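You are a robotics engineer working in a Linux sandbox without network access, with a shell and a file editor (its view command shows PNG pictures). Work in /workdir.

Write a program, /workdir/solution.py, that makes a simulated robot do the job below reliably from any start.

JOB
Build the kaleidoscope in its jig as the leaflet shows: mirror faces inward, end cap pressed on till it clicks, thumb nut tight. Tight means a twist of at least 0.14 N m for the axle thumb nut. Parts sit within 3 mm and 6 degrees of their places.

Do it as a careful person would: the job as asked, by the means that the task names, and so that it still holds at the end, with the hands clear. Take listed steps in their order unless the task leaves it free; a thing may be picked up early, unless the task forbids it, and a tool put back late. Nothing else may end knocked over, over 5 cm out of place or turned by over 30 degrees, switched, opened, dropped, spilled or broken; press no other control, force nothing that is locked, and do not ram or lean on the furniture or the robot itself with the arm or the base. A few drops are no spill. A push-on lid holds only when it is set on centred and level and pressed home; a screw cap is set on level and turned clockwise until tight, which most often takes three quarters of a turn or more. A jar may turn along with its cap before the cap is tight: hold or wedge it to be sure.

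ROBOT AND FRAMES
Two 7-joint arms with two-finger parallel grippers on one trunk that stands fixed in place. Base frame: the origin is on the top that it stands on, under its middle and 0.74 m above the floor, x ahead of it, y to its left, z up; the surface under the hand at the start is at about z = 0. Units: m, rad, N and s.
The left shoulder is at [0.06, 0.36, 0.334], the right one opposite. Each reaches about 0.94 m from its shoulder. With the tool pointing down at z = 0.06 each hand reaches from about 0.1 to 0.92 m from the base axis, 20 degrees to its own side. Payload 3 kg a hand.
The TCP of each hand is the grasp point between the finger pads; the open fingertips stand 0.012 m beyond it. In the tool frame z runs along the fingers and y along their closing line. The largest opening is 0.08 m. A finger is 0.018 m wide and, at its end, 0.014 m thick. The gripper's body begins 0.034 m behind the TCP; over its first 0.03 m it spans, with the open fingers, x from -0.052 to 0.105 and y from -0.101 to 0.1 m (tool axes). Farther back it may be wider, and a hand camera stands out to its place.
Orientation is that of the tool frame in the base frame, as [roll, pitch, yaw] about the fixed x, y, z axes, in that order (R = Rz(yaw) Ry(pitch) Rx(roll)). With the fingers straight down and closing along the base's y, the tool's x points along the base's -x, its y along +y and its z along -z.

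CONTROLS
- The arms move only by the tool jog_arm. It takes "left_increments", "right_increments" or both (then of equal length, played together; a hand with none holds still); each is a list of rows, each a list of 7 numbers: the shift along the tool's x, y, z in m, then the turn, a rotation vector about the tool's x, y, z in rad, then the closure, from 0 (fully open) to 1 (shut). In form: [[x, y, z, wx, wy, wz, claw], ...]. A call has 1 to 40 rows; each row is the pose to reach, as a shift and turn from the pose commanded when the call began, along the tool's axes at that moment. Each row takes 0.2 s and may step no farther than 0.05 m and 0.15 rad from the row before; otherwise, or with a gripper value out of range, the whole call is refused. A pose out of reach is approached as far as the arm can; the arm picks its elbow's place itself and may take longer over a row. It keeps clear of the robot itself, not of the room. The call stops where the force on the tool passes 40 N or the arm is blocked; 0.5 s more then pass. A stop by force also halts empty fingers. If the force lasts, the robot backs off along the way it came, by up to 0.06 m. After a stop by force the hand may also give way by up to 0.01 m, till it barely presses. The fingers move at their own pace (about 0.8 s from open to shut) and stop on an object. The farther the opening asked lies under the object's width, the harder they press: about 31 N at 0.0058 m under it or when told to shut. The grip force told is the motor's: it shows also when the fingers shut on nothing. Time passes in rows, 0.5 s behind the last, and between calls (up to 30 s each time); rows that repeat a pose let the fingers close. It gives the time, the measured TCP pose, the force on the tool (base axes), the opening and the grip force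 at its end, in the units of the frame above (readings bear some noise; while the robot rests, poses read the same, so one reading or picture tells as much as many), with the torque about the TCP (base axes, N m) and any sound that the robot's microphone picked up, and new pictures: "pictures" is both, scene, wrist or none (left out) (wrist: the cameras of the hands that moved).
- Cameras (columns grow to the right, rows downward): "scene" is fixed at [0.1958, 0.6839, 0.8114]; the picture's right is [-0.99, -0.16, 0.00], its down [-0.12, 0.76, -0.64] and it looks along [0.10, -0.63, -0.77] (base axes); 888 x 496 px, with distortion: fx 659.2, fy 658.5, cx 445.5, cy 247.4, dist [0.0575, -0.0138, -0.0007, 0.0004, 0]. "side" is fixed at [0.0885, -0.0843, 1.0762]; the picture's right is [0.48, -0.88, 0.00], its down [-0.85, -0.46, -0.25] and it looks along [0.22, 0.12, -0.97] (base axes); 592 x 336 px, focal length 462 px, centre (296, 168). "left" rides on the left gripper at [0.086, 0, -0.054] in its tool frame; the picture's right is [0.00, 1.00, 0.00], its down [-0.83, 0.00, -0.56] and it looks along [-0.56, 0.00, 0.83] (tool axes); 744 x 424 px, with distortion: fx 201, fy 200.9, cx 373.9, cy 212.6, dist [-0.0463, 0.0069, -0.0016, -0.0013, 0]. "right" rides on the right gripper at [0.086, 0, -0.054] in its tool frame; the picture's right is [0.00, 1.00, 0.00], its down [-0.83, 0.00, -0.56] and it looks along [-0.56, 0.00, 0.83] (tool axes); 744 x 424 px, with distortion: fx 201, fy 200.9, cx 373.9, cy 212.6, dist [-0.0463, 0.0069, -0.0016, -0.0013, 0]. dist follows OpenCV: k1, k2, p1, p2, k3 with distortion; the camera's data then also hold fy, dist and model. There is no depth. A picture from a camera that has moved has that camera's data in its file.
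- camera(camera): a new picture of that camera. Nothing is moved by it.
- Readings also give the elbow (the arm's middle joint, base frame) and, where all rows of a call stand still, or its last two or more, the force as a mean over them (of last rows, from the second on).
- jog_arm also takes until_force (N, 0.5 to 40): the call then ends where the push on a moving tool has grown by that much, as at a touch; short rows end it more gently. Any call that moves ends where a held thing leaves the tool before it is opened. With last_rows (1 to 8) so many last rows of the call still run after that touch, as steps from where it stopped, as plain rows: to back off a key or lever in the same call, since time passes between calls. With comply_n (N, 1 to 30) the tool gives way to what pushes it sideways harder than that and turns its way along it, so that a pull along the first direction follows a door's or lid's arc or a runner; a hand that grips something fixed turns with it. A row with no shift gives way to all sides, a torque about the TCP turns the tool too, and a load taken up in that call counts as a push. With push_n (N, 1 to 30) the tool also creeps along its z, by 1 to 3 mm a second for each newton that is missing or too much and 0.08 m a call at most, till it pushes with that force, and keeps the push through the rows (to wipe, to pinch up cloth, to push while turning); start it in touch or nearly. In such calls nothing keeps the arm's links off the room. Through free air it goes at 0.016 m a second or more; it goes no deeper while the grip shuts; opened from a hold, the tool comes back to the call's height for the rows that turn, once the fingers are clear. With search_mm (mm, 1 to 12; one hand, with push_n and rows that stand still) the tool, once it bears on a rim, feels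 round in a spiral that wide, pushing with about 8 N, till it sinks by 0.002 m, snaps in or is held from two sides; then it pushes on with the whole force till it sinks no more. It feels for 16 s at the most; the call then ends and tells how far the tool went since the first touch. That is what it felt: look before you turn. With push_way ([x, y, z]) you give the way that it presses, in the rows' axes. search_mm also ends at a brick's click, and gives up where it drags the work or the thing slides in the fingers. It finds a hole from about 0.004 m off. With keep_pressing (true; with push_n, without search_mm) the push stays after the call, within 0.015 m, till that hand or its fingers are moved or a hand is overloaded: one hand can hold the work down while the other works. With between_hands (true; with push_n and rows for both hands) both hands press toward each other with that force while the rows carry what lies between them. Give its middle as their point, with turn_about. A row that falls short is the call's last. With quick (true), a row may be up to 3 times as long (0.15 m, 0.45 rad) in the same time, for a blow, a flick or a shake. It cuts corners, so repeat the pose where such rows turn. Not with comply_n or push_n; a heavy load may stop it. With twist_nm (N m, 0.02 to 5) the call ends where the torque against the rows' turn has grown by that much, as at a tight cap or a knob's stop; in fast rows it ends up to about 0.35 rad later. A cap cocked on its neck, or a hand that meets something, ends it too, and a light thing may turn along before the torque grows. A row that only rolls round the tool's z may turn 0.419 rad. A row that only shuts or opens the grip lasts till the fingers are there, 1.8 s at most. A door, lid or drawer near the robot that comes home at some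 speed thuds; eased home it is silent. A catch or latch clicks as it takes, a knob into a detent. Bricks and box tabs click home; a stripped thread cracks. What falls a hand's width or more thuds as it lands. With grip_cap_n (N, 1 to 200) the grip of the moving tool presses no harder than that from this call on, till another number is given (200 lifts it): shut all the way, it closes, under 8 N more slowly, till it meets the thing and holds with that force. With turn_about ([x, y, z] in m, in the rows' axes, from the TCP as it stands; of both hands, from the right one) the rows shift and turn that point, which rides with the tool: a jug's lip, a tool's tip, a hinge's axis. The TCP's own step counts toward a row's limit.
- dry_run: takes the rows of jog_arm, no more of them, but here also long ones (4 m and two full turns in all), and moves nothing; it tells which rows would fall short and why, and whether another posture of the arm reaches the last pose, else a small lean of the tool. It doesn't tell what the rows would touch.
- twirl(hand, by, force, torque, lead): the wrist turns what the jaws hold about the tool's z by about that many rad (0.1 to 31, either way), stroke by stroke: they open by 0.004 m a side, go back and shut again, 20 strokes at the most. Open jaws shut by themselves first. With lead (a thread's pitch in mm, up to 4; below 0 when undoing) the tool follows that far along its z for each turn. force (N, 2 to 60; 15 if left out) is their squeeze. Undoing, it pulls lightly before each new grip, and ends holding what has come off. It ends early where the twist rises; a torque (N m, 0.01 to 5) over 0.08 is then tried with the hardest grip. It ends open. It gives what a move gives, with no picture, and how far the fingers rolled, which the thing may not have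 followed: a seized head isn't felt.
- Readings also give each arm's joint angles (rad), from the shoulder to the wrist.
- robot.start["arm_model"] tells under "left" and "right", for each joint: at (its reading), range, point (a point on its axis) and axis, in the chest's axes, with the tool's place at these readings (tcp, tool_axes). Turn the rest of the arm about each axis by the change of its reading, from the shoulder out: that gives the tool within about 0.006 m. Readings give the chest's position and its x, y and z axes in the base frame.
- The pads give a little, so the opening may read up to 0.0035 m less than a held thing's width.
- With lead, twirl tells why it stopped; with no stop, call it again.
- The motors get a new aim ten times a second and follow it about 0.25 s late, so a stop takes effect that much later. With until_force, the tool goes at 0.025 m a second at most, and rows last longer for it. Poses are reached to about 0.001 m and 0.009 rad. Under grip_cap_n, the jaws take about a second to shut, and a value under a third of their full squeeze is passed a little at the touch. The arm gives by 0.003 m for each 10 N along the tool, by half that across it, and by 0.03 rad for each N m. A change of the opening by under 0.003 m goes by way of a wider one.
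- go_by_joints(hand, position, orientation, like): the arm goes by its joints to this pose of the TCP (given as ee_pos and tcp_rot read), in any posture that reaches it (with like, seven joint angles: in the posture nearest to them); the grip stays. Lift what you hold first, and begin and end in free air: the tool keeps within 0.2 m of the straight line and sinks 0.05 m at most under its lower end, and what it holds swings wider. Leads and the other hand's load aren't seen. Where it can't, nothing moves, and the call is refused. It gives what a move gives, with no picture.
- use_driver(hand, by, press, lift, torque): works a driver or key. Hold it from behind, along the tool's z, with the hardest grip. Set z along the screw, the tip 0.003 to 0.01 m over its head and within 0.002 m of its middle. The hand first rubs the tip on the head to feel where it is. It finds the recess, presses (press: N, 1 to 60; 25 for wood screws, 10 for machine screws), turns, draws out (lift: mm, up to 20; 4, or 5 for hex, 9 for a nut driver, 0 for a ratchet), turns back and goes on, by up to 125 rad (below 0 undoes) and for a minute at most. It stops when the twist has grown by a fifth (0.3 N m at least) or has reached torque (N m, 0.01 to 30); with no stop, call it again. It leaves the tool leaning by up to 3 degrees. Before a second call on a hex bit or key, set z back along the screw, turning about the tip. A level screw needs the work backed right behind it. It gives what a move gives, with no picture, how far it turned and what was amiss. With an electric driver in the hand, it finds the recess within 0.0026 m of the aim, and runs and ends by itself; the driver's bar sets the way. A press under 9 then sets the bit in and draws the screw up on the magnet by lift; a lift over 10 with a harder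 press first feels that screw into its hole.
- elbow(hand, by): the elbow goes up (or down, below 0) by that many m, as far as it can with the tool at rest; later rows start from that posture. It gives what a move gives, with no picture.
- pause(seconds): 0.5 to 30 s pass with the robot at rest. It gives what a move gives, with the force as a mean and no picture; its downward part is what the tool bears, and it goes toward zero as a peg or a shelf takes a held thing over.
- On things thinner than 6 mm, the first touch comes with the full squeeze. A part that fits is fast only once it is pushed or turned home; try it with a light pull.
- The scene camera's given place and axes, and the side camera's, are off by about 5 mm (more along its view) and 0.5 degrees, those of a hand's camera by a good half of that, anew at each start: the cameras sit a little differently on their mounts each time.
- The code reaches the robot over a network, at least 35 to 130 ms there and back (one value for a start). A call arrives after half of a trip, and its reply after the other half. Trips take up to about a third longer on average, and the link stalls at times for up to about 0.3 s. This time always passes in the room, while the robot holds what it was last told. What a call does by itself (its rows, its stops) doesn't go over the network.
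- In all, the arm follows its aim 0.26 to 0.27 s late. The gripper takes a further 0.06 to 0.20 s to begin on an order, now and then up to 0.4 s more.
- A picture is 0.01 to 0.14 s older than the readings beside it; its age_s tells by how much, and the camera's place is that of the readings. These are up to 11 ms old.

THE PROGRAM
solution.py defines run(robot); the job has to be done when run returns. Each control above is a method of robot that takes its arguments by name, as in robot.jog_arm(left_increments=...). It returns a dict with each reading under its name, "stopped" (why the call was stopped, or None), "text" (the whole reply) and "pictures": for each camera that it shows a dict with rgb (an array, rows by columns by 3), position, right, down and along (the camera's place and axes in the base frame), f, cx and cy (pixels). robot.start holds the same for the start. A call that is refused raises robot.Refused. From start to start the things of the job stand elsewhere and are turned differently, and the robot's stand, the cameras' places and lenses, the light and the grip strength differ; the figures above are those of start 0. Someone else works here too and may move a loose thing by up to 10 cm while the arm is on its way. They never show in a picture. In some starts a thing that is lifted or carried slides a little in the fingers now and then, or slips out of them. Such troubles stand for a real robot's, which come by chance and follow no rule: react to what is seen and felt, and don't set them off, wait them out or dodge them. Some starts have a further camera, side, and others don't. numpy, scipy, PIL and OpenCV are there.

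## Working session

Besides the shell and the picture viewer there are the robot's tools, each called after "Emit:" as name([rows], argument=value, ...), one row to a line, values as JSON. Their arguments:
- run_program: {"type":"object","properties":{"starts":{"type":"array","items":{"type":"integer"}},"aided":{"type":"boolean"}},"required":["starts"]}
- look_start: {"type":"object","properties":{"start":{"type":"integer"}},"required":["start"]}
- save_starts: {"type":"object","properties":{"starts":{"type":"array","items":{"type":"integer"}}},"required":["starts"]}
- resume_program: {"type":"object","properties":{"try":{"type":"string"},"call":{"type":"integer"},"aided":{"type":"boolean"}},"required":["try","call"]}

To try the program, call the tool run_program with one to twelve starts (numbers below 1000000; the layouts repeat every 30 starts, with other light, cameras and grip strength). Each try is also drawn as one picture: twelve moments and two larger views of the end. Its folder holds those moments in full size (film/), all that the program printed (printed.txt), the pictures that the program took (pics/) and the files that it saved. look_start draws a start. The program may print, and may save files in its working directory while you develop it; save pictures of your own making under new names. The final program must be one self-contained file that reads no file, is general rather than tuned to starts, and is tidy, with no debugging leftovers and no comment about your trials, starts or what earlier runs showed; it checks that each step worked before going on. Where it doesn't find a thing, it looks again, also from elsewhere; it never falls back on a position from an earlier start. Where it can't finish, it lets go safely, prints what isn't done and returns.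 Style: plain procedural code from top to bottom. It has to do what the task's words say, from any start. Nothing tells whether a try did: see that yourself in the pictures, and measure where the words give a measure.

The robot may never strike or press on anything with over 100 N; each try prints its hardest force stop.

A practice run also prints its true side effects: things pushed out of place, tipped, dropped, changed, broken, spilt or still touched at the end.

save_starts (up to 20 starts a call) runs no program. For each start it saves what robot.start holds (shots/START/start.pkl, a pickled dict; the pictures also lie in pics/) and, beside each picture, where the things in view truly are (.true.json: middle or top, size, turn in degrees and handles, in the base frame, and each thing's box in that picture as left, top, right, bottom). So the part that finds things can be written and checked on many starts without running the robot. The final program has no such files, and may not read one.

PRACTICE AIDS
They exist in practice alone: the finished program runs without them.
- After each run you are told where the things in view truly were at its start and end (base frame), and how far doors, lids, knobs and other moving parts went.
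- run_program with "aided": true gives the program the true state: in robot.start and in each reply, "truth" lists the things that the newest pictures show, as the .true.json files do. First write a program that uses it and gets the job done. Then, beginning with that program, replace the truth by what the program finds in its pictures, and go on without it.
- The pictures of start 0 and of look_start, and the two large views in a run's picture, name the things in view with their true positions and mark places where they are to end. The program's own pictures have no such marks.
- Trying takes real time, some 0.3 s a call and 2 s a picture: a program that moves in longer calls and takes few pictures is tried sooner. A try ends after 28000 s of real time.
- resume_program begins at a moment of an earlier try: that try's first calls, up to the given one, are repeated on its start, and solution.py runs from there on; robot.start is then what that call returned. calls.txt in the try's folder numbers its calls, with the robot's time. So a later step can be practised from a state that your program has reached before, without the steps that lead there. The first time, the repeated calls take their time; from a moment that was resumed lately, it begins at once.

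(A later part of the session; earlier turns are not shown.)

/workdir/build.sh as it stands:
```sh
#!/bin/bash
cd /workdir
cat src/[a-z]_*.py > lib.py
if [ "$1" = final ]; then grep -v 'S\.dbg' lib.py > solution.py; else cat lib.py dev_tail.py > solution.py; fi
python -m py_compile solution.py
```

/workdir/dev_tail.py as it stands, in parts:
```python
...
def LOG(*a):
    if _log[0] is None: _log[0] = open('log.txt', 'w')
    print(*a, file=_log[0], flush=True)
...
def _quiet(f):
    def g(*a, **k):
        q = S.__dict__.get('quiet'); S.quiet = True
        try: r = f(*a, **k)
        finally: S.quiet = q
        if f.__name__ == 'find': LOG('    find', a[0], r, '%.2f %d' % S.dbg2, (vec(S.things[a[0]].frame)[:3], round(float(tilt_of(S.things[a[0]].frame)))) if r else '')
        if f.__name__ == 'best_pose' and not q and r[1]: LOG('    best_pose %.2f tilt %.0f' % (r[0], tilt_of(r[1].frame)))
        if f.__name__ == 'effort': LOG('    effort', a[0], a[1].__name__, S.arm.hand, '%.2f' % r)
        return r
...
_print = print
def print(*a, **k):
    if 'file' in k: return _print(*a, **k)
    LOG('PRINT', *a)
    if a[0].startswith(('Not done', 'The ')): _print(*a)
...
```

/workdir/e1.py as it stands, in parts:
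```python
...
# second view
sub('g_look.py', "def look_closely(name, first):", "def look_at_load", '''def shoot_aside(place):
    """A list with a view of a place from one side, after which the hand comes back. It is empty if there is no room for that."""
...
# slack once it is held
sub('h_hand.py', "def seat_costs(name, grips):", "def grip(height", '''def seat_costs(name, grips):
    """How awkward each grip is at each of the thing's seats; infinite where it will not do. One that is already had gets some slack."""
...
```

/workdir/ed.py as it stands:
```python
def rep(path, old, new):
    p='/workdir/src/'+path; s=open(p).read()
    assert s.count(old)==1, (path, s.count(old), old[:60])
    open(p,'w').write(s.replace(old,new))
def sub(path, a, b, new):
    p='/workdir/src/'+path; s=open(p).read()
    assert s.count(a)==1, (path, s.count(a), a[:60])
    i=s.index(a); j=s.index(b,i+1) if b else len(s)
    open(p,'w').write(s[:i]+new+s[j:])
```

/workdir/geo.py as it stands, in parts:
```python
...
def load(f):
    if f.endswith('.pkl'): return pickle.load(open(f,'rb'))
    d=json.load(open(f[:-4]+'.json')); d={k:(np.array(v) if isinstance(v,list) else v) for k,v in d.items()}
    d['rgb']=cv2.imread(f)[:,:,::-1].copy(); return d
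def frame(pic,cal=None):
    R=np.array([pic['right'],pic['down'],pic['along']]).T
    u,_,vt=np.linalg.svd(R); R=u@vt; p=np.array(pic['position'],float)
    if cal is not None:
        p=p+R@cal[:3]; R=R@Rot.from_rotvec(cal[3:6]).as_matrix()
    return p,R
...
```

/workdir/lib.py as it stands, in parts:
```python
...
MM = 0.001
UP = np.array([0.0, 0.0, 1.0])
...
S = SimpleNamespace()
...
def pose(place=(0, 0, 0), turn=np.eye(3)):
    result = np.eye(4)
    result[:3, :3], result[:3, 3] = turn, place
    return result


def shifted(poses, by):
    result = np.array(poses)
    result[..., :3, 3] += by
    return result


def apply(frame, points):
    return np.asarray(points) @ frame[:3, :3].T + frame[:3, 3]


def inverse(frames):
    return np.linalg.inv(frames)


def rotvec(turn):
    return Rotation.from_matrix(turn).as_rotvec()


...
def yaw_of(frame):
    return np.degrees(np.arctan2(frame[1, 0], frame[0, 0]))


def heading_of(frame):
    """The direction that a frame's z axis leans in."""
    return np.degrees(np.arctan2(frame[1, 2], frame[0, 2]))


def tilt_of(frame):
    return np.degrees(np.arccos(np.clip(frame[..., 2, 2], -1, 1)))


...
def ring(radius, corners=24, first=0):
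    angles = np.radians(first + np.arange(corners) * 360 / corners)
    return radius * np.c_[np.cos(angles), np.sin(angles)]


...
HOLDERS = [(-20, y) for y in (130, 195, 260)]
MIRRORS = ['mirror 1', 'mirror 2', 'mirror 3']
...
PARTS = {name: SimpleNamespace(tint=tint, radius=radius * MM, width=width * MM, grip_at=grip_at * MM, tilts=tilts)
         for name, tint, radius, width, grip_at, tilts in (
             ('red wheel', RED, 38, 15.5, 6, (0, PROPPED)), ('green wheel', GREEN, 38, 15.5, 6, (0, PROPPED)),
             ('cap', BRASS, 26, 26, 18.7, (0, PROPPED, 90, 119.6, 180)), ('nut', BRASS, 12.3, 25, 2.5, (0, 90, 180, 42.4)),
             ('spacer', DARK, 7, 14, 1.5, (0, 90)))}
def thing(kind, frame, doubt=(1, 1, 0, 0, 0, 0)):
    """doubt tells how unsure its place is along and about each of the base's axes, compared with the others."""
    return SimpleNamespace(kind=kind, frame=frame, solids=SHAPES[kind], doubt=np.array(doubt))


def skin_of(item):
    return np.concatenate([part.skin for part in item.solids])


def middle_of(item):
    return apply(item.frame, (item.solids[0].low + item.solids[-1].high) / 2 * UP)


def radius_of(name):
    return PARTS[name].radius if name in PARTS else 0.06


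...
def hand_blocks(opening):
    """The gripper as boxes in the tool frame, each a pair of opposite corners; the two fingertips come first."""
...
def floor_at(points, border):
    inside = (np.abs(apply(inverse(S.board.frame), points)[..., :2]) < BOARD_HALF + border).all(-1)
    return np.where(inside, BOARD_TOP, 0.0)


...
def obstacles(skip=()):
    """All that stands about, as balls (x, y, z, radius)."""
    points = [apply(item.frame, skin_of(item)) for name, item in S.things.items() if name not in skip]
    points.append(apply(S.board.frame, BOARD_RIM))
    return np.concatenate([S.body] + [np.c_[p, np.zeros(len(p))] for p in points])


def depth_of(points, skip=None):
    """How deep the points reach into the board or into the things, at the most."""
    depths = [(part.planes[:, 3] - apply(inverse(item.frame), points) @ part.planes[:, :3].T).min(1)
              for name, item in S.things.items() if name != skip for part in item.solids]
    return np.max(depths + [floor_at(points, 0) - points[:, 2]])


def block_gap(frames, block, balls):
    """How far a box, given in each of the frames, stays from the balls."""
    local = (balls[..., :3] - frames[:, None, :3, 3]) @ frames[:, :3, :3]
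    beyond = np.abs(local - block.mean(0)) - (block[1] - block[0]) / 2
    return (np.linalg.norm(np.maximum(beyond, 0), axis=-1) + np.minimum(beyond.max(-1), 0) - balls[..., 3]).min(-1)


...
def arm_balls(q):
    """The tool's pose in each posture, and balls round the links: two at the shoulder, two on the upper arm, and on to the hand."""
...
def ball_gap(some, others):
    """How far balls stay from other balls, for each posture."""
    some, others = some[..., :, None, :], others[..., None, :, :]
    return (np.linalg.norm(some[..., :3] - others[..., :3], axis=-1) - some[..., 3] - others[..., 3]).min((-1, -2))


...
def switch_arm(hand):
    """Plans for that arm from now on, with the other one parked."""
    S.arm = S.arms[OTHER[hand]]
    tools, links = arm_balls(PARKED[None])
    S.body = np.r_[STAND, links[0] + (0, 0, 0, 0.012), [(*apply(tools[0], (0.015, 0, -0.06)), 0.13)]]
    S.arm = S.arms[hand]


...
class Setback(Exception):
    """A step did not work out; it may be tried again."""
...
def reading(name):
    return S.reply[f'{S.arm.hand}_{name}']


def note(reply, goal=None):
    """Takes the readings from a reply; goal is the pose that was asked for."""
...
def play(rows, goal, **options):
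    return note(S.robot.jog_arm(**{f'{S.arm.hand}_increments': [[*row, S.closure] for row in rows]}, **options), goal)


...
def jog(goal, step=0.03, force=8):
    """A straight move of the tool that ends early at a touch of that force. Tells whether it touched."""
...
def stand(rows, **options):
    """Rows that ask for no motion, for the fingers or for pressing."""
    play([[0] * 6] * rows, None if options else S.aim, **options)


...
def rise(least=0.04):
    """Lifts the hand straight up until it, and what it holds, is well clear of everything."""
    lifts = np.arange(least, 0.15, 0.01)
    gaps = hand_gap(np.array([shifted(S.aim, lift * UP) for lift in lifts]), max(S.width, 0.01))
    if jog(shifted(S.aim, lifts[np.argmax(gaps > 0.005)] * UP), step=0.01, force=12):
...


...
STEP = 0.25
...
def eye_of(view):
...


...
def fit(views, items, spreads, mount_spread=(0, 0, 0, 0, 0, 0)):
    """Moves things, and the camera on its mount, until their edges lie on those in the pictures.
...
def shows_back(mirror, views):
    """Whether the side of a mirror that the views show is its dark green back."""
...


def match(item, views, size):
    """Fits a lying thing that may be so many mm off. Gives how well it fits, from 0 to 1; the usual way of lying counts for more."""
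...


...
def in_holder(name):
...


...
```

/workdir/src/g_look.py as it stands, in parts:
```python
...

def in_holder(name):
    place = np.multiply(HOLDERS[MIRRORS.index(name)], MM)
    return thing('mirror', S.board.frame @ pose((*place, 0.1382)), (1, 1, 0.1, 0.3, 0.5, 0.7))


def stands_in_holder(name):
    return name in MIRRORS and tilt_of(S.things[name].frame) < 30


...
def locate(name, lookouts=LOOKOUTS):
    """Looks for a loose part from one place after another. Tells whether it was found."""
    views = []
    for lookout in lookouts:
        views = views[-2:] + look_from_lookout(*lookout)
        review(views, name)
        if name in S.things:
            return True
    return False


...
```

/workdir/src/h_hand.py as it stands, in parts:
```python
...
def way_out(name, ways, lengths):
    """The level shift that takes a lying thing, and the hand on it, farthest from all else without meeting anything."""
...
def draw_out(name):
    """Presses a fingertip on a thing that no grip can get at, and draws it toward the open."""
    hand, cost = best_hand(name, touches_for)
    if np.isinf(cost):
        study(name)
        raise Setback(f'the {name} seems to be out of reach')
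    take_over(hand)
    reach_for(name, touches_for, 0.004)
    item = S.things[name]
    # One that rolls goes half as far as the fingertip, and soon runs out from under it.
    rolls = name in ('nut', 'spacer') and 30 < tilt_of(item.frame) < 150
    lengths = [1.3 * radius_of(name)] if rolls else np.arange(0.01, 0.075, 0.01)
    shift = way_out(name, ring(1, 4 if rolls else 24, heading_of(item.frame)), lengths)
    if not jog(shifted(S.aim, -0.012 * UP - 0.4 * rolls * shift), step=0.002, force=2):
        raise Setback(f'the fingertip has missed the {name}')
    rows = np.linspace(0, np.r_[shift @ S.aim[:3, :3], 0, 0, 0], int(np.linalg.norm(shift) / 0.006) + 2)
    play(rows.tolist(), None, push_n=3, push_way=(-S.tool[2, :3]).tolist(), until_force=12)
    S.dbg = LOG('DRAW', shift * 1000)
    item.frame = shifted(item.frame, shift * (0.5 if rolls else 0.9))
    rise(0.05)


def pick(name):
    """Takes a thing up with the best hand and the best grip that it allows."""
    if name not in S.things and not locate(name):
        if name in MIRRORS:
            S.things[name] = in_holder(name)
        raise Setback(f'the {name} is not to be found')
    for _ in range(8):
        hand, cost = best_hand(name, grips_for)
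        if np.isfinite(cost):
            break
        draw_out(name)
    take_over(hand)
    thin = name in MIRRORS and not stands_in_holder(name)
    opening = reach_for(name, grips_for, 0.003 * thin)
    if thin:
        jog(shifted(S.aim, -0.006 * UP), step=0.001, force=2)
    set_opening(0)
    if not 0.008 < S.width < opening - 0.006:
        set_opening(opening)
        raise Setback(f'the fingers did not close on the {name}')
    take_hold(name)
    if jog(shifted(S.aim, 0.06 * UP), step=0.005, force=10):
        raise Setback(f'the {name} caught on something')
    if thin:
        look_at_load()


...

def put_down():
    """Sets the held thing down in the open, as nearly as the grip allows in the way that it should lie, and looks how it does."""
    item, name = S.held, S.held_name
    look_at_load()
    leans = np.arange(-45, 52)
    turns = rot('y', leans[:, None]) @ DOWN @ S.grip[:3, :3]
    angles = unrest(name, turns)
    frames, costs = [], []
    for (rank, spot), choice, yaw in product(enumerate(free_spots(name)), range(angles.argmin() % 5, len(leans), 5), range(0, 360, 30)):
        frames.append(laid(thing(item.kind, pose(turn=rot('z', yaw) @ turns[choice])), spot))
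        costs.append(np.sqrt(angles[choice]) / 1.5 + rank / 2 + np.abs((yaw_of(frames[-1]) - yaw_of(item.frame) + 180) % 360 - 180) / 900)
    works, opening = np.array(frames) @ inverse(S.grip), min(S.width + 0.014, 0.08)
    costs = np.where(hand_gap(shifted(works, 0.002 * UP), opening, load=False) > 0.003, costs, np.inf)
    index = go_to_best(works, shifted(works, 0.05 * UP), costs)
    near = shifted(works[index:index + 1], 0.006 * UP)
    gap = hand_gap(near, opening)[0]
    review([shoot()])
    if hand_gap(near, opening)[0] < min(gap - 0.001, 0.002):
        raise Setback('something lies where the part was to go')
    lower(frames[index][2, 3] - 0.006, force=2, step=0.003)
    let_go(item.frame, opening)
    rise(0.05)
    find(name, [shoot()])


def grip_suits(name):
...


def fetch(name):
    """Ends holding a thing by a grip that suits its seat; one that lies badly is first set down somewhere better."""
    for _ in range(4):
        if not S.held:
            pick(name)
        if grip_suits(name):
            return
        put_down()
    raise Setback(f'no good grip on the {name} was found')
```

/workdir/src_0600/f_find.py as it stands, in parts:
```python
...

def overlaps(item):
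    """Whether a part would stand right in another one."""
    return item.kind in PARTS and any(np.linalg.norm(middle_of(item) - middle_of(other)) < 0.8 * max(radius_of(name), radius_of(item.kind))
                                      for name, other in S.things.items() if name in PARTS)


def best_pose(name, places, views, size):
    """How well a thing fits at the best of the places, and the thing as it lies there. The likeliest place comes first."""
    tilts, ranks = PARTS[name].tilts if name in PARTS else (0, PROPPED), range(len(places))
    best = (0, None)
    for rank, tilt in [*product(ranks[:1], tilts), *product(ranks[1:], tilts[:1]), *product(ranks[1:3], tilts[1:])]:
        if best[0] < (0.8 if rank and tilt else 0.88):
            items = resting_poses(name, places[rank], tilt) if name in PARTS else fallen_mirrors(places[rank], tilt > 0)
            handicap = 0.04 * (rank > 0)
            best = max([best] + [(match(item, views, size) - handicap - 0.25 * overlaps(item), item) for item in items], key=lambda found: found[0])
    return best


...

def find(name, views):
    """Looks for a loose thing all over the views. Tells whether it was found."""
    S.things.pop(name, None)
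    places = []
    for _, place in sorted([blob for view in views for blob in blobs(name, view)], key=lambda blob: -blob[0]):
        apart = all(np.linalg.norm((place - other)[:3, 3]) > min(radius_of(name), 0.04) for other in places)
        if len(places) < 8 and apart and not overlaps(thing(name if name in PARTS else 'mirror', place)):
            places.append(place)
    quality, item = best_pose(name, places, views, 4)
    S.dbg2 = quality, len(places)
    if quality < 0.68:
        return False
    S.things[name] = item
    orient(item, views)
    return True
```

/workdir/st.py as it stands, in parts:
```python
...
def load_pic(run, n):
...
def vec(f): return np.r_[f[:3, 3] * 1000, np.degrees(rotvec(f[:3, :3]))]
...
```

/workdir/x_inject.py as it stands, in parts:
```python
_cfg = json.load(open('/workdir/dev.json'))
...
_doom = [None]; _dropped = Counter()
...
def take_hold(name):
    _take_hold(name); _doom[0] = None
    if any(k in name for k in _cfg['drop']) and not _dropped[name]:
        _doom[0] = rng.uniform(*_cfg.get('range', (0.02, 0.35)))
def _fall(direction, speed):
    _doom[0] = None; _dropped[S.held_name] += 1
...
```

```bash
cd /workdir; cat > dr.py <<'E'
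import sys,re,pickle
run=sys.argv[1]
for l in open(f'runs/{run}/log.txt').read().split('=== STEP fetch')[1].splitlines():
    m=re.match(r'\s+\d+ PIC (\d+)',l)
    if m:
        p=pickle.load(open('runs/%s/p%03d.pkl'%(run,int(m[1])),'rb')); t=[t for t in p['truth'] or [] if 'nut' in t['name']]
        if t and t[0]['centre'][0]<.2 and t[0]['centre']!=globals().get('last'): last=t[0]['centre']; print('   truth',m[1],t[0]['centre'],t[0]['yaw'],t[0]['tilt'])
    elif 'DRAW' in l or 'PRINT' in l or 'push_n' in l or "'until_force': 2}" in l or 'short by' in l: print(re.sub(r'\] \[[^]]*\] w','] w',re.sub(' +',' ',l))[:125])
E
python dr.py 047_start15 | head -50; echo; python dr.py 047_start45 | head -40
```

```text
   truth 7 [0.141, -0.435, 0.012] -90.0 90
PRINT fetch: the nut does not lie as it did
 40 jogR t66/92 [ 120.1 -476.2 38.4] w79.9 F [-0.4, 0.1, 1.8] -0.05 {'until_force': 2} STOP stopped in row 3 (right hand): to
 41 jogR t68/95 [ 120.4 -492.4 38.4] w79.9 F [0.7, 0.7, 1.7] -0.06 {'push_n': 3, 'until_force': 12} 
DRAW [ -0.02 -15.99 0. ]
   truth 10 [0.141, -0.441, 0.012] -90.0 90
 59 jogR t94/128 [ 121.6 -483.2 38.5] w79.9 F [-0.3, -0.2, 0.5] -0.02 {'until_force': 2} STOP stopped in row 4 (right hand): 
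 60 jogR t96/130 [ 121.9 -499.6 38.3] w79.9 F [0.3, -0.4, 0.4] -0.01 {'push_n': 3, 'until_force': 12} 
DRAW [ 0.97 -15.96 0. ]
   truth 13 [0.141, -0.448, 0.012] -90.0 90
 74 jogR t117/160 [ 115.9 -485.9 38.5] w79.9 F [-0.4, -0.7, 0.8] -0.02 {'until_force': 2} STOP stopped in row 4 (right hand):
 75 jogR t119/162 [ 116.6 -502.1 38.2] w79.9 F [1.0, -0.2, 1.5] -0.01 {'push_n': 3, 'until_force': 12} 
DRAW [ 0.12 -15.99 0. ]
   truth 16 [0.141, -0.454, 0.012] -90.0 90
 89 jogR t140/191 [ 107.7 -489.7 38.4] w79.9 F [0.0, -0.5, 1.2] -0.03 {'until_force': 2} STOP stopped in row 4 (right hand): 
 90 jogR t141/194 [ 108.7 -505.7 38.5] w79.9 F [-0.6, -0.2, -0.1] -0.01 {'push_n': 3, 'until_force': 12} 
DRAW [ 0.44 -15.98 0. ]
   truth 19 [0.141, -0.46, 0.012] 90.0 90
PRINT fetch: the nut does not lie as it did
 113 jogR t183/250 [ 107.7 -495.6 38.3] w80.2 F [-0.9, -0.6, 0.9] 0.0 {'until_force': 2} STOP stopped in row 4 (right hand): 
 114 jogR t184/253 [ 108. -511.7 38.4] w80.2 F [-0.2, -0.7, 0.2] -0.03 {'push_n': 3, 'until_force': 12} 
DRAW [ 0.31 -15.99 0. ]
   truth 23 [0.141, -0.467, 0.012] 90.0 90
   truth 26 [0.137, -0.488, 0.073] 81.0 90
 138 jogR t227/328 [ 417.3 -333.8 32.8] w23.9 F [0.1, -0.8, -0.3] 0.04 {'until_force': 2} STOP stopped in row 19 (right hand)
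 182 jogL t298/450 [ 226.1 -273.4 27.3] w23.7 F [-0.8, 1.0, 0.3] 0.0 {'until_force': 2} STOP stopped in row 19 (left hand): t
 216 jogL t352/543 [ 219.4 -269.9 25.6] w24.4 F [-0.4, 0.2, -0.2] -0.01 {'until_force': 2} STOP stopped in row 19 (left hand)
PRINT The kaleidoscope is built.

   truth 7 [0.141, -0.435, 0.012] -90.0 90
PRINT fetch: the nut does not lie as it did
 40 jogR t65/93 [ 119.7 -475.5 38.6] w80.1 F [-0.1, -0.1, -0.3] -0.01 {'until_force': 2} {'right hand out of reach, approache
 41 jogR t67/95 [ 119.7 -492. 38.8] w80.1 F [1.5, -0.2, 3.5] -0.05 {'push_n': 3, 'until_force': 12} 
DRAW [ -0.3 -15.99 0. ]
   truth 10 [0.141, -0.428, 0.013] -91.0 90
PRINT fetch: the nut does not lie as it did
PRINT fetch: the nut seems to be out of reach
PRINT fetch: the nut seems to be out of reach
PRINT fetch: the nut seems to be out of reach
PRINT fetch: the nut seems to be out of reach
PRINT fetch: the nut seems to be out of reach
PRINT fetch: the nut seems to be out of reach
PRINT fetch: the nut seems to be out of reach
PRINT fetch: the nut seems to be out of reach
PRINT fetch: the nut seems to be out of reach
PRINT fetch: the nut seems to be out of reach
PRINT fetch: the nut seems to be out of reach
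PRINT fetch: the nut seems to be out of reach
PRINT fetch: the nut seems to be out of reach
PRINT fetch: the nut seems to be out of reach
PRINT fetch: the nut seems to be out of reach
PRINT fetch: the nut seems to be out of reach
PRINT fetch: the nut seems to be out of reach
PRINT fetch: the nut seems to be out of reach
PRINT Not done: fetch
```

```bash
cd /workdir && grep -n -A7 "PIC 9" runs/047_start45/log.txt | cut -c1-420; grep -A7 "PIC 9" runs/047_start15/log.txt | cut -c1-320; cat > x_roll.py <<'E'
def _run(robot):
    st = pickle.load(open('/workdir/runs/047_start45/p009.pkl', 'rb'))['state']; vars(S).update(st); S.robot = robot; note(robot.start)
    def tell(tag):
        r = robot.r.camera(camera='right'); t = [t for t in r['truth'] if 'nut' in t['name']]
        if not t: r = robot.r.camera(camera='scene'); t = [t for t in r['truth'] if 'nut' in t['name']]
        _print(tag, (S.tool[:3, 3] * 1000).round(1), reading('ft_force'), t and (t[0]['centre'], t[0]['yaw'], t[0]['tilt']))
    tell('start')
    play([[*(np.array([0, -.016 * i / 3, 0]) @ S.aim[:3, :3]), 0, 0, 0] for i in range(4)], None, push_n=3, push_way=(-S.tool[2, :3]).tolist(), until_force=12); tell('stroke')
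    rise(0.05); tell('rose')
E
echo '{"exp":"x_roll.py"}' > dev.json
```

```text
62:  38 PIC 9 drift [0.  0.  0.1]
63-    fit nut 0.97 51 moved [-0.    0.13 -0.26  0.84  0.   -0.  ] at [ 149.9  -435.02   12.2 ] 
64-  39 jogR t64/90 [ 120.  -477.5   41.7] [-0.92  0.27  0.07  2.88 -0.33  0.96  0.03] w80.1 F [0.9, 0.1, -0.1] 0.0 {'until_force': 4}  
65-  40 jogR t65/93 [ 119.7 -475.5   38.6] [-0.92  0.28  0.07  2.88 -0.33  0.95  0.04] w80.1 F [-0.1, -0.1, -0.3] -0.01 {'until_force': 2} {'right hand out of reach, approached as far as the arm can': "row 4 (row 4: the arm would meet the robot's body; short by 0.004 m and 0.0 rad)"} STOP stopped in row 4 (right hand): touch
66-  41 jogR t67/95 [ 119.7 -492.    38.8] [-0.93  0.29  0.05  2.85 -0.35  0.97  0.01] w80.1 F [1.5, -0.2, 3.5] -0.05 {'push_n': 3, 'until_force': 12}  
67-DRAW [ -0.3  -15.99   0.  ]
68-  42 jogR t69/98 [ 119.4 -491.5   89. ] [-0.92  0.07  0.07  2.9  -0.29  1.12 -0.05] w80.1 F [-0.8, 0.2, 0.0] 0.02 {'until_force': 12}  
69-    effort nut grips_for right inf
  38 PIC 9 drift [0. 0. 0.]
    fit nut 0.83 60 moved [ 0.   -0.01  0.22 -0.4   0.    0.  ] at [ 148.87 -435.12   12.2 ] 
  39 jogR t65/91 [ 120.3 -479.2   40.9] [-1.91  0.49  0.87  2.84 -0.74  1.17  0.35] w79.9 F [-0.2, 0.3, -0.7] -0.01 {'until_force': 4}  
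  40 jogR t66/92 [ 120.1 -476.2   38.4] [-1.9   0.5   0.85  2.84 -0.75  1.16  0.36] w79.9 F [-0.4, 0.1, 1.8] -0.05 {'until_force': 2}  STOP stopped in row 3 (right hand): touch
  41 jogR t68/95 [ 120.4 -492.4   38.4] [-1.9   0.5   0.84  2.81 -0.76  1.18  0.33] w79.9 F [0.7, 0.7, 1.7] -0.06 {'push_n': 3, 'until_force': 12}  
DRAW [ -0.02 -15.99   0.  ]
  42 jogR t70/97 [ 118.6 -492.    86.9] [-2.09  0.21  1.15  2.89 -0.49  1.19  0.11] w79.9 F [0.0, 0.0, -0.1] -0.03 {'until_force': 12}  
    effort nut grips_for right inf
```

Emit:
resume_program(try="047_start45", call=40, aided=true)

```text
start 45: the program ran to its end; ended at 70 s after 5 calls; force stops 0; side effects: none; picture: runs/048_start45/film.png
truly, at the start (base frame, m): mirror strip middle [0.299, 0.0, 0.077], turned -90.0 degrees; mirror strip middle [0.299, 0.065, 0.077], turned -90.0 degrees; mirror strip middle [0.299, 0.13, 0.077], turned -90.0 degrees; red colour wheel middle [0.243, -0.402, 0.019], turned -112.0 degrees; green colour wheel middle [0.199, -0.161, 0.019], turned -13.0 degrees; black spacer middle [0.175, -0.071, 0.017], turned -168.0 degrees; brass end cap middle [0.424, -0.084, 0.024], turned 65.0 degrees; axle thumb nut middle [0.141, -0.435, 0.012], turned -90.0 degrees; kaleidoscope leaflet middle [0.618, -0.054, 0.133], turned -95.0 degrees; kaleidoscope barrel middle [0.317, -0.13, 0.106], turned -90.0 degrees
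truly, at the end (base frame, m): mirror strip middle [0.299, 0.0, 0.077], turned -90.0 degrees; mirror strip middle [0.299, 0.065, 0.077], turned -90.0 degrees; mirror strip middle [0.299, 0.13, 0.077], turned -90.0 degrees; red colour wheel middle [0.243, -0.402, 0.019], turned -112.0 degrees; green colour wheel middle [0.199, -0.161, 0.019], turned -13.0 degrees; black spacer middle [0.175, -0.071, 0.017], turned -168.0 degrees; brass end cap middle [0.424, -0.084, 0.024], turned 65.0 degrees; axle thumb nut middle [0.141, -0.448, 0.013], turned -91.0 degrees; kaleidoscope barrel middle [0.317, -0.13, 0.106], turned -90.0 degrees; kaleidoscope work board middle [0.32, -0.13, 0.021], turned -90.0 degrees
start [ 119.6 -475.4   38.6] [0.3, -0.2, -0.1] ([0.141, -0.435, 0.012], -90.0, 90)
stroke [ 120.5 -491.4   38.7] [0.7, -0.8, 1.8] ([0.141, -0.443, 0.012], -91.0, 90)
rose [ 119.5 -490.7   89. ] [0.3, -0.2, 1.0] ([0.141, -0.448, 0.013], -91.0, 90)
```

```bash
cd /workdir && python - <<'E'
from ed import *
sub('h_hand.py','    # One that rolls goes half','def pick(name):','''    # One that rolls goes half as far as the fingertip, which takes a short stroke from just behind its top and leaves it still going.
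    rolls = name in ('nut', 'spacer') and 30 < tilt_of(item.frame) < 150
    lengths = [1.3 * radius_of(name)] if rolls else np.arange(0.01, 0.075, 0.01)
    shift = way_out(name, ring(1, 4 if rolls else 24, heading_of(item.frame)), lengths)
    slant = 0.012 * UP + 0.4 * rolls * shift
    if not jog(shifted(S.aim, -slant), step=0.002, force=2):
        raise Setback(f'the fingertip has missed the {name}')
    rows = np.linspace(0, np.r_[shift @ S.aim[:3, :3], 0, 0, 0], int(np.linalg.norm(shift) / 0.006) + 2)
    play(rows.tolist(), None, push_n=3, push_way=(-S.tool[2, :3]).tolist(), until_force=12)
    S.dbg = LOG('DRAW', shift * 1000)
    item.frame = shifted(item.frame, shift * (0.6 if rolls else 0.9))
    jog(shifted(S.aim, slant), step=0.005)
    rise()


''')
E
./build.sh; cat > x_roll.py <<'E'
def _run(robot):
    st = pickle.load(open('/workdir/runs/047_start45/p009.pkl', 'rb'))['state']; vars(S).update(st); S.robot = robot; note(robot.start)
    def tell(tag):
        r = robot.r.camera(camera='right'); t = [t for t in r['truth'] if 'nut' in t['name']]
        if not t: r = robot.r.camera(camera='scene'); t = [t for t in r['truth'] if 'nut' in t['name']]
        _print(tag, (S.tool[:3, 3] * 1000).round(1), t and (t[0]['centre'], t[0]['yaw'], t[0]['tilt'])); return np.array(t[0]['centre'])
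    base = S.tool; c0 = c = tell('start')
    for k in range(7):
        shift = np.array([0, -.016 if c[1] > -.48 else .016, 0]); slant = 0.012 * UP + 0.4 * shift
        jog(shifted(base, (c - c0) * (1, 1, 0)), step=.005); jog(shifted(S.aim, -slant), step=0.002, force=2)
        play([[*(shift * i / 3 @ S.aim[:3, :3]), 0, 0, 0] for i in range(4)], None, push_n=3, push_way=(-S.tool[2, :3]).tolist(), until_force=12)
        jog(shifted(S.aim, slant), step=0.005); rise(); stand(8); c = tell(shift[1])
E
```

```text
(no output)
```

Emit:
resume_program(try="047_start45", call=39, aided=true)

```text
start 45: the program ran to its end; ended at 146 s after 50 calls; force stops 0; side effects: none; picture: runs/049_start45/film.png
truly, at the start (base frame, m): mirror strip middle [0.299, 0.0, 0.077], turned -90.0 degrees; mirror strip middle [0.299, 0.065, 0.077], turned -90.0 degrees; mirror strip middle [0.299, 0.13, 0.077], turned -90.0 degrees; red colour wheel middle [0.243, -0.402, 0.019], turned -112.0 degrees; green colour wheel middle [0.199, -0.161, 0.019], turned -13.0 degrees; black spacer middle [0.175, -0.071, 0.017], turned -168.0 degrees; brass end cap middle [0.424, -0.084, 0.024], turned 65.0 degrees; axle thumb nut middle [0.141, -0.435, 0.012], turned -90.0 degrees; kaleidoscope leaflet middle [0.618, -0.054, 0.133], turned -95.0 degrees; kaleidoscope barrel middle [0.317, -0.13, 0.106], turned -90.0 degrees
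truly, at the end (base frame, m): mirror strip middle [0.299, 0.0, 0.077], turned -90.0 degrees; mirror strip middle [0.299, 0.065, 0.077], turned -90.0 degrees; mirror strip middle [0.299, 0.13, 0.077], turned -90.0 degrees; red colour wheel middle [0.243, -0.402, 0.019], turned -112.0 degrees; green colour wheel middle [0.199, -0.161, 0.019], turned -13.0 degrees; black spacer middle [0.175, -0.071, 0.017], turned -168.0 degrees; brass end cap middle [0.424, -0.084, 0.024], turned 65.0 degrees; axle thumb nut middle [0.141, -0.473, 0.012], turned 89.0 degrees; kaleidoscope barrel middle [0.317, -0.13, 0.106], turned -90.0 degrees
start [ 119.8 -477.1   41.7] ([0.141, -0.435, 0.012], -90.0, 90)
-0.016 [ 120.6 -497.7   90.1] ([0.141, -0.448, 0.013], -91.0, 90)
-0.016 [ 119.5 -510.2   90.7] ([0.141, -0.454, 0.012], -91.0, 90)
-0.016 [ 120.1 -516.9   89.6] ([0.141, -0.461, 0.012], 89.0, 90)
-0.016 [ 119.4 -523.8   90.2] ([0.141, -0.467, 0.012], 89.0, 90)
-0.016 [ 118.9 -529.4   89.8] ([0.141, -0.46, 0.013], 89.0, 90)
-0.016 [ 120.1 -522.8   90. ] ([0.141, -0.467, 0.012], 89.0, 90)
-0.016 [ 119.5 -529.4   90.2] ([0.141, -0.473, 0.012], 89.0, 90)
```

```bash
cd /workdir && python - <<'E'
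import glob,re
for f in sorted(glob.glob('runs/0*/log.txt')):
    if f.split('/')[1][:3] in ('043',): continue
    L=open(f).read().splitlines()
    for i,l in enumerate(L):
        if 'PRINT' in l and 'slipped' in l:
            calls=[(j,x) for j,x in enumerate(L[:i]) if re.match(r'\s+\d+ (jog|go_|twi)',x)]
            w=lambda x: float(re.search(r' w([-\d.]+)',x)[1]); t=lambda x: int(re.search(r' t(\d+)',x)[1])
            k=len(calls)-2
            while k>0 and abs(w(calls[k-1][1])-w(calls[k][1]))<4: k-=1
            stage=[x for x in L[:i] if x.startswith('> ')]
            print(f[5:-8],l[6:22],'dt',t(calls[-1][1])-t(calls[k][1]),'calls',len(calls)-1-k,calls[-1][1].split()[1],re.search(r'\[[^]]*\]',calls[-1][1])[0],stage[-1] if stage else '', calls[-1][1].split('STOP')[-1][-50:] if 'STOP' in calls[-1][1] else '')
E
```

```text
032_start10 mirror 3: the pa dt 2 calls 1 jog [296.6 281.6 173.3] > pick mirror 3 n row 9 (right hand): the held thing left the tool
032_start11 green wheel: the dt 6 calls 3 go_ [ 230.1 -249.6  100.2] > carry_to_seat green wheel 0.05050000000000002 
032_start13 red wheel: the p dt 2 calls 1 jog [ 470.1 -451.    57.9] > pick red wheel n row 8 (right hand): the held thing left the tool
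032_start6 cap: the part ha dt 6 calls 2 go_ [ 444.  -243.   195.2] > carry_to_seat cap 0.09 
037_start6 red wheel: the p dt 12 calls 6 go_L [470.4  82.4 182.5] > put_down 
040_start45 cap: the part ha dt 3 calls 1 jogL [417.  -79.4 105.1] > park 
040_start45 cap: the part ha dt 2 calls 1 jogL [418.2 -81.1  69.2] > locate cap in row 7 (left hand): the held thing left the tool
040_start45 red wheel: the p dt 4 calls 1 jogL [ 244.7 -400.4   92.8] > pick red wheel 
040_start58 cap: the part ha dt 5 calls 2 go_R [ 436.3 -207.7  176.2] > carry_to_seat cap 0.09 stopped (right hand): the held thing left the tool
040_start62 cap: the part ha dt 14 calls 6 go_R [ 474.2 -274.2  157.6] > put_down stopped (right hand): the held thing left the tool
040_start62 room for the whe dt 2 calls 1 jogR [429.9  -3.8  67.1] > pick nut n row 9 (right hand): the held thing left the tool
```

```bash
cd /workdir && cat > m4.py <<'E'
from st import *
import glob,re,sys
rng=np.random.default_rng(0); res={0:[],1:[]}
for run in sorted(glob.glob('runs/043_*')):
    run=run[5:]; L=open(f'runs/{run}/log.txt').read().splitlines(); on=False; picks=[]
    for l in L:
        if l.startswith('> '): on=l.startswith('> locate')
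        m=re.match(r'\s+\d+ PIC (\d+)',l)
        if m and (on or int(m[1])<7): picks.append(int(m[1]))
    for n in rng.permutation(picks)[:12]:
        v,p=load_pic(run,n)
        if 'jig' not in S.things: continue
        for name in MIRRORS:
            it=in_holder(name); c=middle_of(it)
            occ=any('mirror' in t['name'] and np.linalg.norm(t['centre']-c)<.006 for t in p['truth'])
            keep=S.things.pop(name,None)
            sh,cnt=fit([v],[it],[1*it.doubt]); res[int(occ)].append((sh,cnt,shows_back(it,[v]),apply(inverse(it.frame),eye_of(v))[0]>0))
            if keep: S.things[name]=keep
for k in res:
    a=np.array([r for r in res[k] if r[1]>20],float); print(k,len(res[k]),len(a))
    for side in (0,1):
        b=a[a[:,3]==side]; print('  side',side,len(b),np.percentile(b[:,0],[0,5,25,50,75,95,100]),'back',b[:,2].mean())
E
python m4.py
```

```text
0 182 109
  side 0 27 [0.01 0.03 0.05 0.11 0.22 0.33 0.39] back 0.037037037037037035
  side 1 82 [0.07 0.1  0.13 0.2  0.39 0.57 0.71] back 0.06097560975609756
1 229 130
  side 0 16 [0.16 0.34 0.47 0.63 0.88 0.94 0.96] back 0.0625
  side 1 114 [0.06 0.2  0.58 0.96 1.   1.   1.  ] back 0.7631578947368421
```

```bash
cd /workdir && python - <<'E'
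from ed import *
sub('f_find.py','def overlaps(item):','def best_pose','''def implausible(item):
    """Whether a thing would lie right in another one, or a mirror be propped up on nothing."""
    if item.kind == 'fallen mirror':
        skin = apply(item.frame, skin_of(item))
        return depth_of(skin) > 0.004 or (item.doubt[2] > 0 and (skin[:, 2] - floor_at(skin, 0)).max() < 0.006)
    return item.kind in PARTS and any(np.linalg.norm(middle_of(item) - middle_of(other)) < 0.8 * max(radius_of(name), radius_of(item.kind))
                                      for name, other in S.things.items() if name in PARTS)


''')
rep('f_find.py','0.25 * overlaps(item)','0.25 * implausible(item)')
rep('f_find.py','not overlaps(thing','not implausible(thing')
sub('g_look.py','def in_holder(name):','def stands_in_holder','')
rep('f_find.py','''def find(name, views):''','''def in_holder(name):
    place = np.multiply(HOLDERS[MIRRORS.index(name)], MM)
    return thing('mirror', S.board.frame @ pose((*place, 0.1382)), (1, 1, 0.1, 0.3, 0.5, 0.7))


def find(name, views):''')
rep('f_find.py','''    S.things.pop(name, None)
    places = []
''','''    S.things.pop(name, None)
    if name in MIRRORS and any(match(in_holder(name), [view], 1) > 0.75 and shows_back(in_holder(name), [view]) for view in views):
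        S.things[name] = in_holder(name)
        return True
    places = []
''')
rep('g_look.py','''        if name in S.things:
            return True
    return False
''','''        if name in S.things and (name in PARTS or len(views) > 1):
            break
    return name in S.things
''')
rep('h_hand.py','''def put_down():
    """Sets the held thing down in the open, as nearly as the grip allows in the way that it should lie, and looks how it does."""
''','''def put_down(turn=0):
    """Sets the held thing down in the open, as nearly as the grip allows in the way that it should lie, and looks how it does.

    If it can be, it is turned round by so many degrees.
    """
''')
rep('h_hand.py','''        costs.append(np.sqrt(angles[choice]) / 1.5 + rank / 2 + np.abs((yaw_of(frames[-1]) - yaw_of(item.frame) + 180) % 360 - 180) / 900)
''','''        turned = abs(np.degrees(rotvec(frames[-1][:3, :3] @ item.frame[:3, :3].T)[2]))
        costs.append(np.sqrt(angles[choice]) / 1.5 + rank / 2 + abs(turned - turn) / (90 if turn else 900))
''')
rep('h_hand.py','''    for _ in range(4):
        if not S.held:
            pick(name)
        if grip_suits(name):
            return
        put_down()
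''','''    for turn in (0, 70, 40, 90):
        if not S.held:
            pick(name)
        if grip_suits(name):
            return
        put_down(turn)
''')
E
sed -i "s/'%.2f %d' % S.dbg2/'%.2f %d' % getattr(S,'dbg2',(0,0))/" dev_tail.py
python - <<'E'
s=open('/workdir/x_inject.py').read()
s=s.replace("""        _doom[0] = rng.uniform(*_cfg.get('range', (0.02, 0.35)))
""","""        _doom[0] = rng.uniform(*_cfg.get('range', (0.02, 0.35))); _seat[0] = rng.integers(2)
        if rng.random() < _cfg.get('seat', 0): _doom[0] = 9
_seat = [0]; _line_up = line_up
def line_up(*a):
    if _doom[0] is not None and _seat[0]: _fall(np.zeros(3), 0)
    _line_up(*a)
    if _doom[0] is not None: _fall(np.zeros(3), 0)
""")
open('/workdir/x_inject.py','w').write(s)
E
./build.sh; ./lq.sh 043_start7 "mirror 3" 1 400 150 | grep -v "effort\|fit\|w[0-9.]* $" | head -60;  grep -n "40 N\|force on the tool" runs/043_start7/log.txt | cut -c1-250 | head -8; grep -n "STOP" runs/043_start1/log.txt | grep -v touch | cut -c1-250 | head -5
```

```text
=== STEP mirror 3 after call 228
> pick mirror 3
 236 PIC 36
 237 jogL [352.8 130.8 167.9] w43.8 u4 
 239 PIC 37
 240 jogL [351.7 131.2 139.4] w43.8 u4 
 242 jogL [351.7 130.9 199.2] w31.2 u10 
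> carry_to_seat mirror 3 0.125
DROP mirror 3 at [377.9 53.4 228.7]
 245 jogL [380.8 12.3 244.3] w43.2 {'heard': 'thud'} 
PRINT mirror 3: the part has slipped out of the fingers
> get_clear
> pick mirror 3
> locate mirror 3
 253 PIC 38
 find mirror 3 False 0.00 0 
 257 PIC 39
 find mirror 3 False 0.56 1 
 261 PIC 40
 find mirror 3 False 0.51 3 
 264 PIC 41
 find mirror 3 False 0.57 3 
 267 PIC 42
 find mirror 3 True 0.94 5 (array([280.43, 9.78, 17.67]), 111)
> park
 274 PIC 43
 277 PIC 44
 best_pose 0.50 tilt 69
 find mirror 3 False 0.49 2 
 find nut False 0.35 8 
 find spacer False 0.50 8 
PRINT mirror 3: the mirror 3 does not lie as it did
> get_clear
> pick mirror 3
> locate mirror 3
 285 PIC 45
 find mirror 3 False 0.35 3 
 find red wheel True 0.97 1 (array([ 412.29, -313.97, 12. ]), 0)
 find green wheel True 0.90 5 (array([ 250.27, -329.97, 12. ]), 0)
 find cap True 0.87 1 (array([ 248.13, -202.62, 22.69]), 10)
 find spacer True 0.86 8 (array([199.55, -35.4 , 12. ]), 0)
 289 PIC 46
 find mirror 3 True 0.85 5 (array([260.25, 5.02, 25.11]), 84)
 295 PIC 47
 298 PIC 48
 best_pose 0.30 tilt 65
 find mirror 3 True 0.94 3 (array([256.66, 7.87, 14.07]), 109)
 find red wheel False 0.29 8 
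 find cap True 0.97 8 (array([ 246.79, -198.74, 12. ]), 0)
PRINT mirror 3: the mirror 3 does not lie as it did
> get_clear
> pick mirror 3
> park
 307 PIC 49
 310 PIC 50
 best_pose 0.48 tilt 72
 find mirror 3 False 0.47 6 
 find red wheel False 0.26 4 
 find green wheel True 0.90 8 (array([ 260.65, -316.01, 12. ]), 0)
 find cap True 0.94 6 (array([ 260.79, -186.97, 12. ]), 0)
531:  328 go_L t499/838 [328.   39.3 139.5] [-0.58  0.35  1.28  2.52  0.13  0.76  0.88] w44.6 F [-13.4, 0.8, -2.7] 0.36  {'stops so far': '1, the hardest at 59 N', 'stopped (left hand)': 'the force on the tool passed its limit at 59 N (the readings a
532:PRINT mirror 3: the arm was stopped on its way: stopped (left hand): the force on the tool passed its limit at 59 N (the readings are from after the stop); the commanded pose is now the measured one
539:  331 go_L t505/850 [326.6  37.  138.9] [-0.52  0.31  1.23  2.52  0.22  0.78  0.82] w44.4 F [-5.9, 0.9, 5.8] 0.19  {'stops so far': '2, the hardest at 59 N', 'stopped (left hand)': 'the force on the tool passed its limit at 45 N (the readings are
540:PRINT mirror 3: the arm was stopped on its way: stopped (left hand): the force on the tool passed its limit at 45 N (the readings are from after the stop); the commanded pose is now the measured one
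547:  334 go_L t510/859 [326.8  35.8 138.3] [-0.5   0.3   1.22  2.52  0.2   0.77  0.85] w44.9 F [-6.1, 1.5, 7.9] 0.18  {'stops so far': '3, the hardest at 59 N', 'stopped (left hand)': 'the force on the tool passed its limit at 59 N (the readings are
548:PRINT mirror 3: the arm was stopped on its way: stopped (left hand): the force on the tool passed its limit at 59 N (the readings are from after the stop); the commanded pose is now the measured one
559:  340 go_R t522/875 [346.8  45.5 127.9] [ 0.06  0.53  0.85  2.11 -0.18  1.06  0.82] w43.3 F [8.0, -1.9, 3.9] -0.18  {'stops so far': '4, the hardest at 59 N', 'stopped (right hand)': 'the force on the tool passed its limit at 45 N (the readings a
560:PRINT mirror 3: the arm was stopped on its way: stopped (right hand): the force on the tool passed its limit at 45 N (the readings are from after the stop); the commanded pose is now the measured one
230:  188 jogR t279/518 [ 516.3 -219.8   24.4] [ 0.24  0.45  0.04  2.43 -0.07  0.26  0.34] w44.8 F [-0.3, 0.4, 1.4] 0.03 {'until_force': 2} {'stops so far': '1, the hardest at 40 N'} STOP stopped in row 7 (right hand): the force on the tool passed it
```

```bash
cd /workdir && awk '/ 267 PIC/{on=1} /285 PIC/{on=0} on' runs/043_start7/log.txt | grep -v "fit\|find" | cut -c1-200; python - <<'E'
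from st import *
for n in range(41,52):
    v,p=load_pic('043_start7',n); print(n,[(t['name'][:20],t['centre'],t['yaw'],t['tilt']) for t in p['truth'] if 'barrel' in t['name'] or ('mirror' in t['name'] and t['tilt']>20)])
E
sed -n 222,232p runs/043_start1/log.txt | cut -c1-400
```

```text
  267 PIC 42 drift [ 0.  -0.1 -0.1]
    effort mirror 3 left 1.71
    effort mirror 3 right 1.34
> park
  268 go_L t397/653 [495.5 -72.1 678.4] [ 0.66 -0.12  0.12  1.57 -0.01  1.02 -1.46] w39.9 F [0.2, 0.3, 0.2] -0.03   
  269 go_L t400/655 [ 366.8  171.4 1042.5] [ 0.53 -0.4   0.01  1.1   0.01  1.1  -0.8 ] w39.9 F [0.6, 0.3, -0.5] -0.01   
  270 jogR t401/657 [ 366.2 -172.5 1043.2] [ 0.55 -0.4   0.    1.1   0.    1.1  -0.81] w44.1 F [-0.9, -0.1, 0.2] 0.02   
  271 go_R t404/660 [550.1  57.6 565.5] [ 0.5   0.03  0.21  1.58 -0.04  1.11 -0.  ] w44.1 F [-0.2, -0.1, 0.0] 0.0   
  272 go_R t406/663 [368.   35.1 122.2] [ 0.41  0.46  0.48  2.05 -0.09  1.12  0.8 ] w44.0 F [2.1, 0.7, 0.1] -0.06   
  274 PIC 43 drift [0.  0.3 0.1]
  275 go_R t408/672 [358.1  52.3 123.3] [ 0.49  0.48  0.53  2.01 -0.38  1.19  0.41] w42.2 F [14.9, 0.2, -1.6] -0.39   
  277 PIC 44 drift [ 0.1 -0.2  0.2]
  278 go_R t410/680 [367.2  35.3 123.2] [ 0.42  0.45  0.47  2.05 -0.07  1.12  0.79] w44.0 F [0.3, 0.1, 0.1] -0.02   
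    best_pose 0.50 tilt 69
PRINT mirror 3: the mirror 3 does not lie as it did
> get_clear
  279 jogR t416/690 [367.4  35.2 123.2] [ 0.42  0.45  0.47  2.05 -0.07  1.12  0.79] w44.0 F [0.3, 0.0, 0.4] -0.01   
> pick mirror 3
> locate mirror 3
  280 go_R t418/693 [ 427.4 -142.3  242.4] [ 0.3   0.03  0.32  2.24 -0.2   1.34  0.07] w44.0 F [-0.9, -0.7, 0.2] 0.02   
  281 go_R t420/695 [ 390.  -313.4  347.4] [ 0.2  -0.39  0.14  2.43 -0.32  1.57 -0.65] w44.0 F [-0.3, -0.3, 0.3] 0.03   
  282 go_R t421/696 [ 390.2 -313.5  297.4] [ 0.2  -0.34  0.14  2.51 -0.33  1.44 -0.6 ] w44.0 F [0.2, 0.1, 0.2] -0.02   
  283 go_R t422/697 [ 390.4 -313.6  246.8] [ 0.2  -0.26  0.14  2.57 -0.35  1.31 -0.55] w44.0 F [0.0, -0.2, 0.7] 0.01   
41 [('mirror strip', [0.337, 0.024, 0.037], -78.0, 111), ('kaleidoscope barrel', [0.369, -0.129, 0.106], -91.0, 0)]
42 [('mirror strip', [0.337, 0.024, 0.037], -78.0, 111), ('kaleidoscope barrel', [0.369, -0.129, 0.106], -91.0, 0)]
43 [('mirror strip', [0.337, 0.024, 0.037], -78.0, 111), ('kaleidoscope barrel', [0.369, -0.129, 0.106], -91.0, 0)]
44 [('mirror strip', [0.312, 0.023, 0.035], -76.0, 110), ('kaleidoscope barrel', [0.354, -0.129, 0.106], -89.0, 0)]
45 [('mirror strip', [0.312, 0.023, 0.035], -76.0, 110), ('kaleidoscope barrel', [0.354, -0.129, 0.106], -89.0, 0)]
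46 [('mirror strip', [0.312, 0.023, 0.035], -76.0, 110), ('kaleidoscope barrel', [0.354, -0.129, 0.106], -89.0, 0)]
47 [('mirror strip', [0.312, 0.023, 0.035], -76.0, 110), ('kaleidoscope barrel', [0.354, -0.129, 0.106], -89.0, 0)]
48 [('mirror strip', [0.312, 0.023, 0.035], -76.0, 110), ('kaleidoscope barrel', [0.354, -0.129, 0.106], -89.0, 0)]
49 [('mirror strip', [0.321, 0.027, 0.032], -78.0, 107), ('kaleidoscope barrel', [0.368, -0.123, 0.106], -90.0, 0)]
50 [('mirror strip', [0.288, 0.029, 0.032], -75.0, 107), ('kaleidoscope barrel', [0.345, -0.118, 0.106], -87.0, 0)]
51 [('mirror strip', [0.288, 0.029, 0.032], -75.0, 107), ('kaleidoscope barrel', [0.345, -0.118, 0.106], -87.0, 0)]
  182 PIC 42 drift [-0.1  0.1  0. ]
  183 go_R t271/506 [ 515.4 -220.1   84.7] [ 0.23  0.28  0.07  2.47 -0.04  0.39  0.33] w44.8 F [-0.2, -0.5, 0.2] 0.0   
    fit fallen mirror 0.98 446 moved [0.   0.06 0.15 0.05 0.   0.  ] at [ 409.18 -220.46   13.  ] 
    best_pose 0.98 tilt 90
  184 jogR t274/509 [ 515.  -220.3   53.7] [ 0.23  0.37  0.05  2.46 -0.06  0.32  0.33] w44.8 F [0.1, 1.1, 0.2] -0.03 {'until_force': 4}  
  186 PIC 43 drift [-0.1  0.  -0.1]
    fit fallen mirror 1.00 300 moved [ 0.    0.34  0.22 -0.03  0.   -0.  ] at [ 408.96 -220.12   13.  ] 
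  187 jogR t277/515 [ 516.  -220.    28.2] [ 0.24  0.44  0.04  2.44 -0.07  0.27  0.34] w44.8 F [0.4, -0.6, -1.0] -0.02 {'until_force': 4}  
  188 jogR t279/518 [ 516.3 -219.8   24.4] [ 0.24  0.45  0.04  2.43 -0.07  0.26  0.34] w44.8 F [-0.3, 0.4, 1.4] 0.03 {'until_force': 2} {'stops so far': '1, the hardest at 40 N'} STOP stopped in row 7 (right hand): the force on the tool passed its limit at 40 N (the readings are from after the stop)
PRINT mirror 1: the hand was stopped: stopped in row 7 (right hand): the force on the tool passed its limit at 40 N (the readings are from after the stop); the commanded pose is now the measured one
> get_clear
```

```bash
cd /workdir && cat > q17.py <<'E'
from st import *
v,p=load_pic('043_start7',44); switch_arm('right')
def report(q):
    tools,links=arm_balls(q[None]); b=obstacles(); b=b[b[:,3]==0]
    bar=apply(S.things['barrel'].frame,skin_of(S.things['barrel'])); bar=np.c_[bar,0*bar[:,0]]
    print('links',[(i,round(1000*ball_gap(links[:,i:i+1],bar)[0])) for i in range(8,14)],'blocks',[round(1000*block_gap(tools,bl,bar)[0]) for bl in hand_blocks(.044)])
    loc=apply(inverse(tools[0]),bar[:,:3]); i=np.argsort(np.linalg.norm(loc-(0,0,-.12),axis=1))[:3]; print(loc[i]*1000, bar[i,:3]*1000, 'tip',loc[bar[:,2].argmax()]*1000)
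    print(apply(inverse(tools[0]),links[0,8:,:3])*1000)
report(S.q); print(vec(S.tool),180-tilt_of(S.tool), yaw_of(S.tool)+180)
cv2.imwrite('v/a.png',p['rgb'][...,::-1])
E
python q17.py; ls runs/043_start7/film | head -20
```

```text
links [(8, 261), (9, 223), (10, 187), (11, 264), (12, 223), (13, 188)] blocks [165, 121, 172, 122, 115, 126, 176, 138, 146]
[[ 124.71 -153.54    1.25]
 [ 125.15 -153.14    1.35]
 [  83.84 -116.54   62.38]] [[ 392.99 -127.19  200.5 ]
 [ 392.39 -127.27  200.5 ]
 [ 383.92 -102.47  122.5 ]] tip [ 124.74 -156.72    1.92]
[[ 210.75  -15.18 -252.01]
 [ 110.68   33.75 -207.09]
 [  80.8   -35.04 -207.09]
 [   0.01   -0.   -242.  ]
 [   0.01    0.   -187.  ]
 [   0.01    0.   -127.  ]]
[ 358.2    52.1   123.5    65.06 -147.16   27.89] 25.749340620439057 45.29762236474346
00_0s.png
01_25s.png
02_66s.png
03_88s.png
04_112s.png
05_140s.png
06_196s.png
07_245s.png
08_307s.png
09_386s.png
10_534s.png
11_605s.png
```

```bash
cd /workdir && python - <<'E'
from st import *
v,p=load_pic('043_start7',43); print([(t['centre'],t['tilt']) for t in p['truth'] if 'mirror' in t['name']]); print({k:middle_of(t) for k,t in S.things.items() if 'mirror' in k},S.seated)
E
grep RESULT runs/043_start7/log.txt; echo '{"exp":"x_inject.py","drop":["cap","wheel","spacer","nut"],"range":[0.03,0.4],"seat":0.25,"time":400,"skip":["mirror 1","mirror 2","mirror 3"]}' > dev.json
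```

```text
[([0.365, -0.139, 0.076], 0), ([0.35, 0.066, 0.077], 3), ([0.337, 0.024, 0.037], 111)]
{'mirror 1': array([ 0.35, -0.05,  0.01]), 'mirror 2': array([ 0.36, -0.14,  0.08]), 'mirror 3': array([0.34, 0.02, 0.04])} ['mirror 2']
RESULT survey True t 28.0
RESULT mirror 1 False t 140.3
RESULT mirror 2 True t 332.1
RESULT mirror 3 False t 599.9
```

```bash
cd /workdir && echo '{"exp":"x_inject.py","drop":["cap","wheel","spacer","nut"],"range":[0.03,0.4],"seat":0.25,"time":400}' > dev.json; ./build.sh
```

```text
(no output)
```

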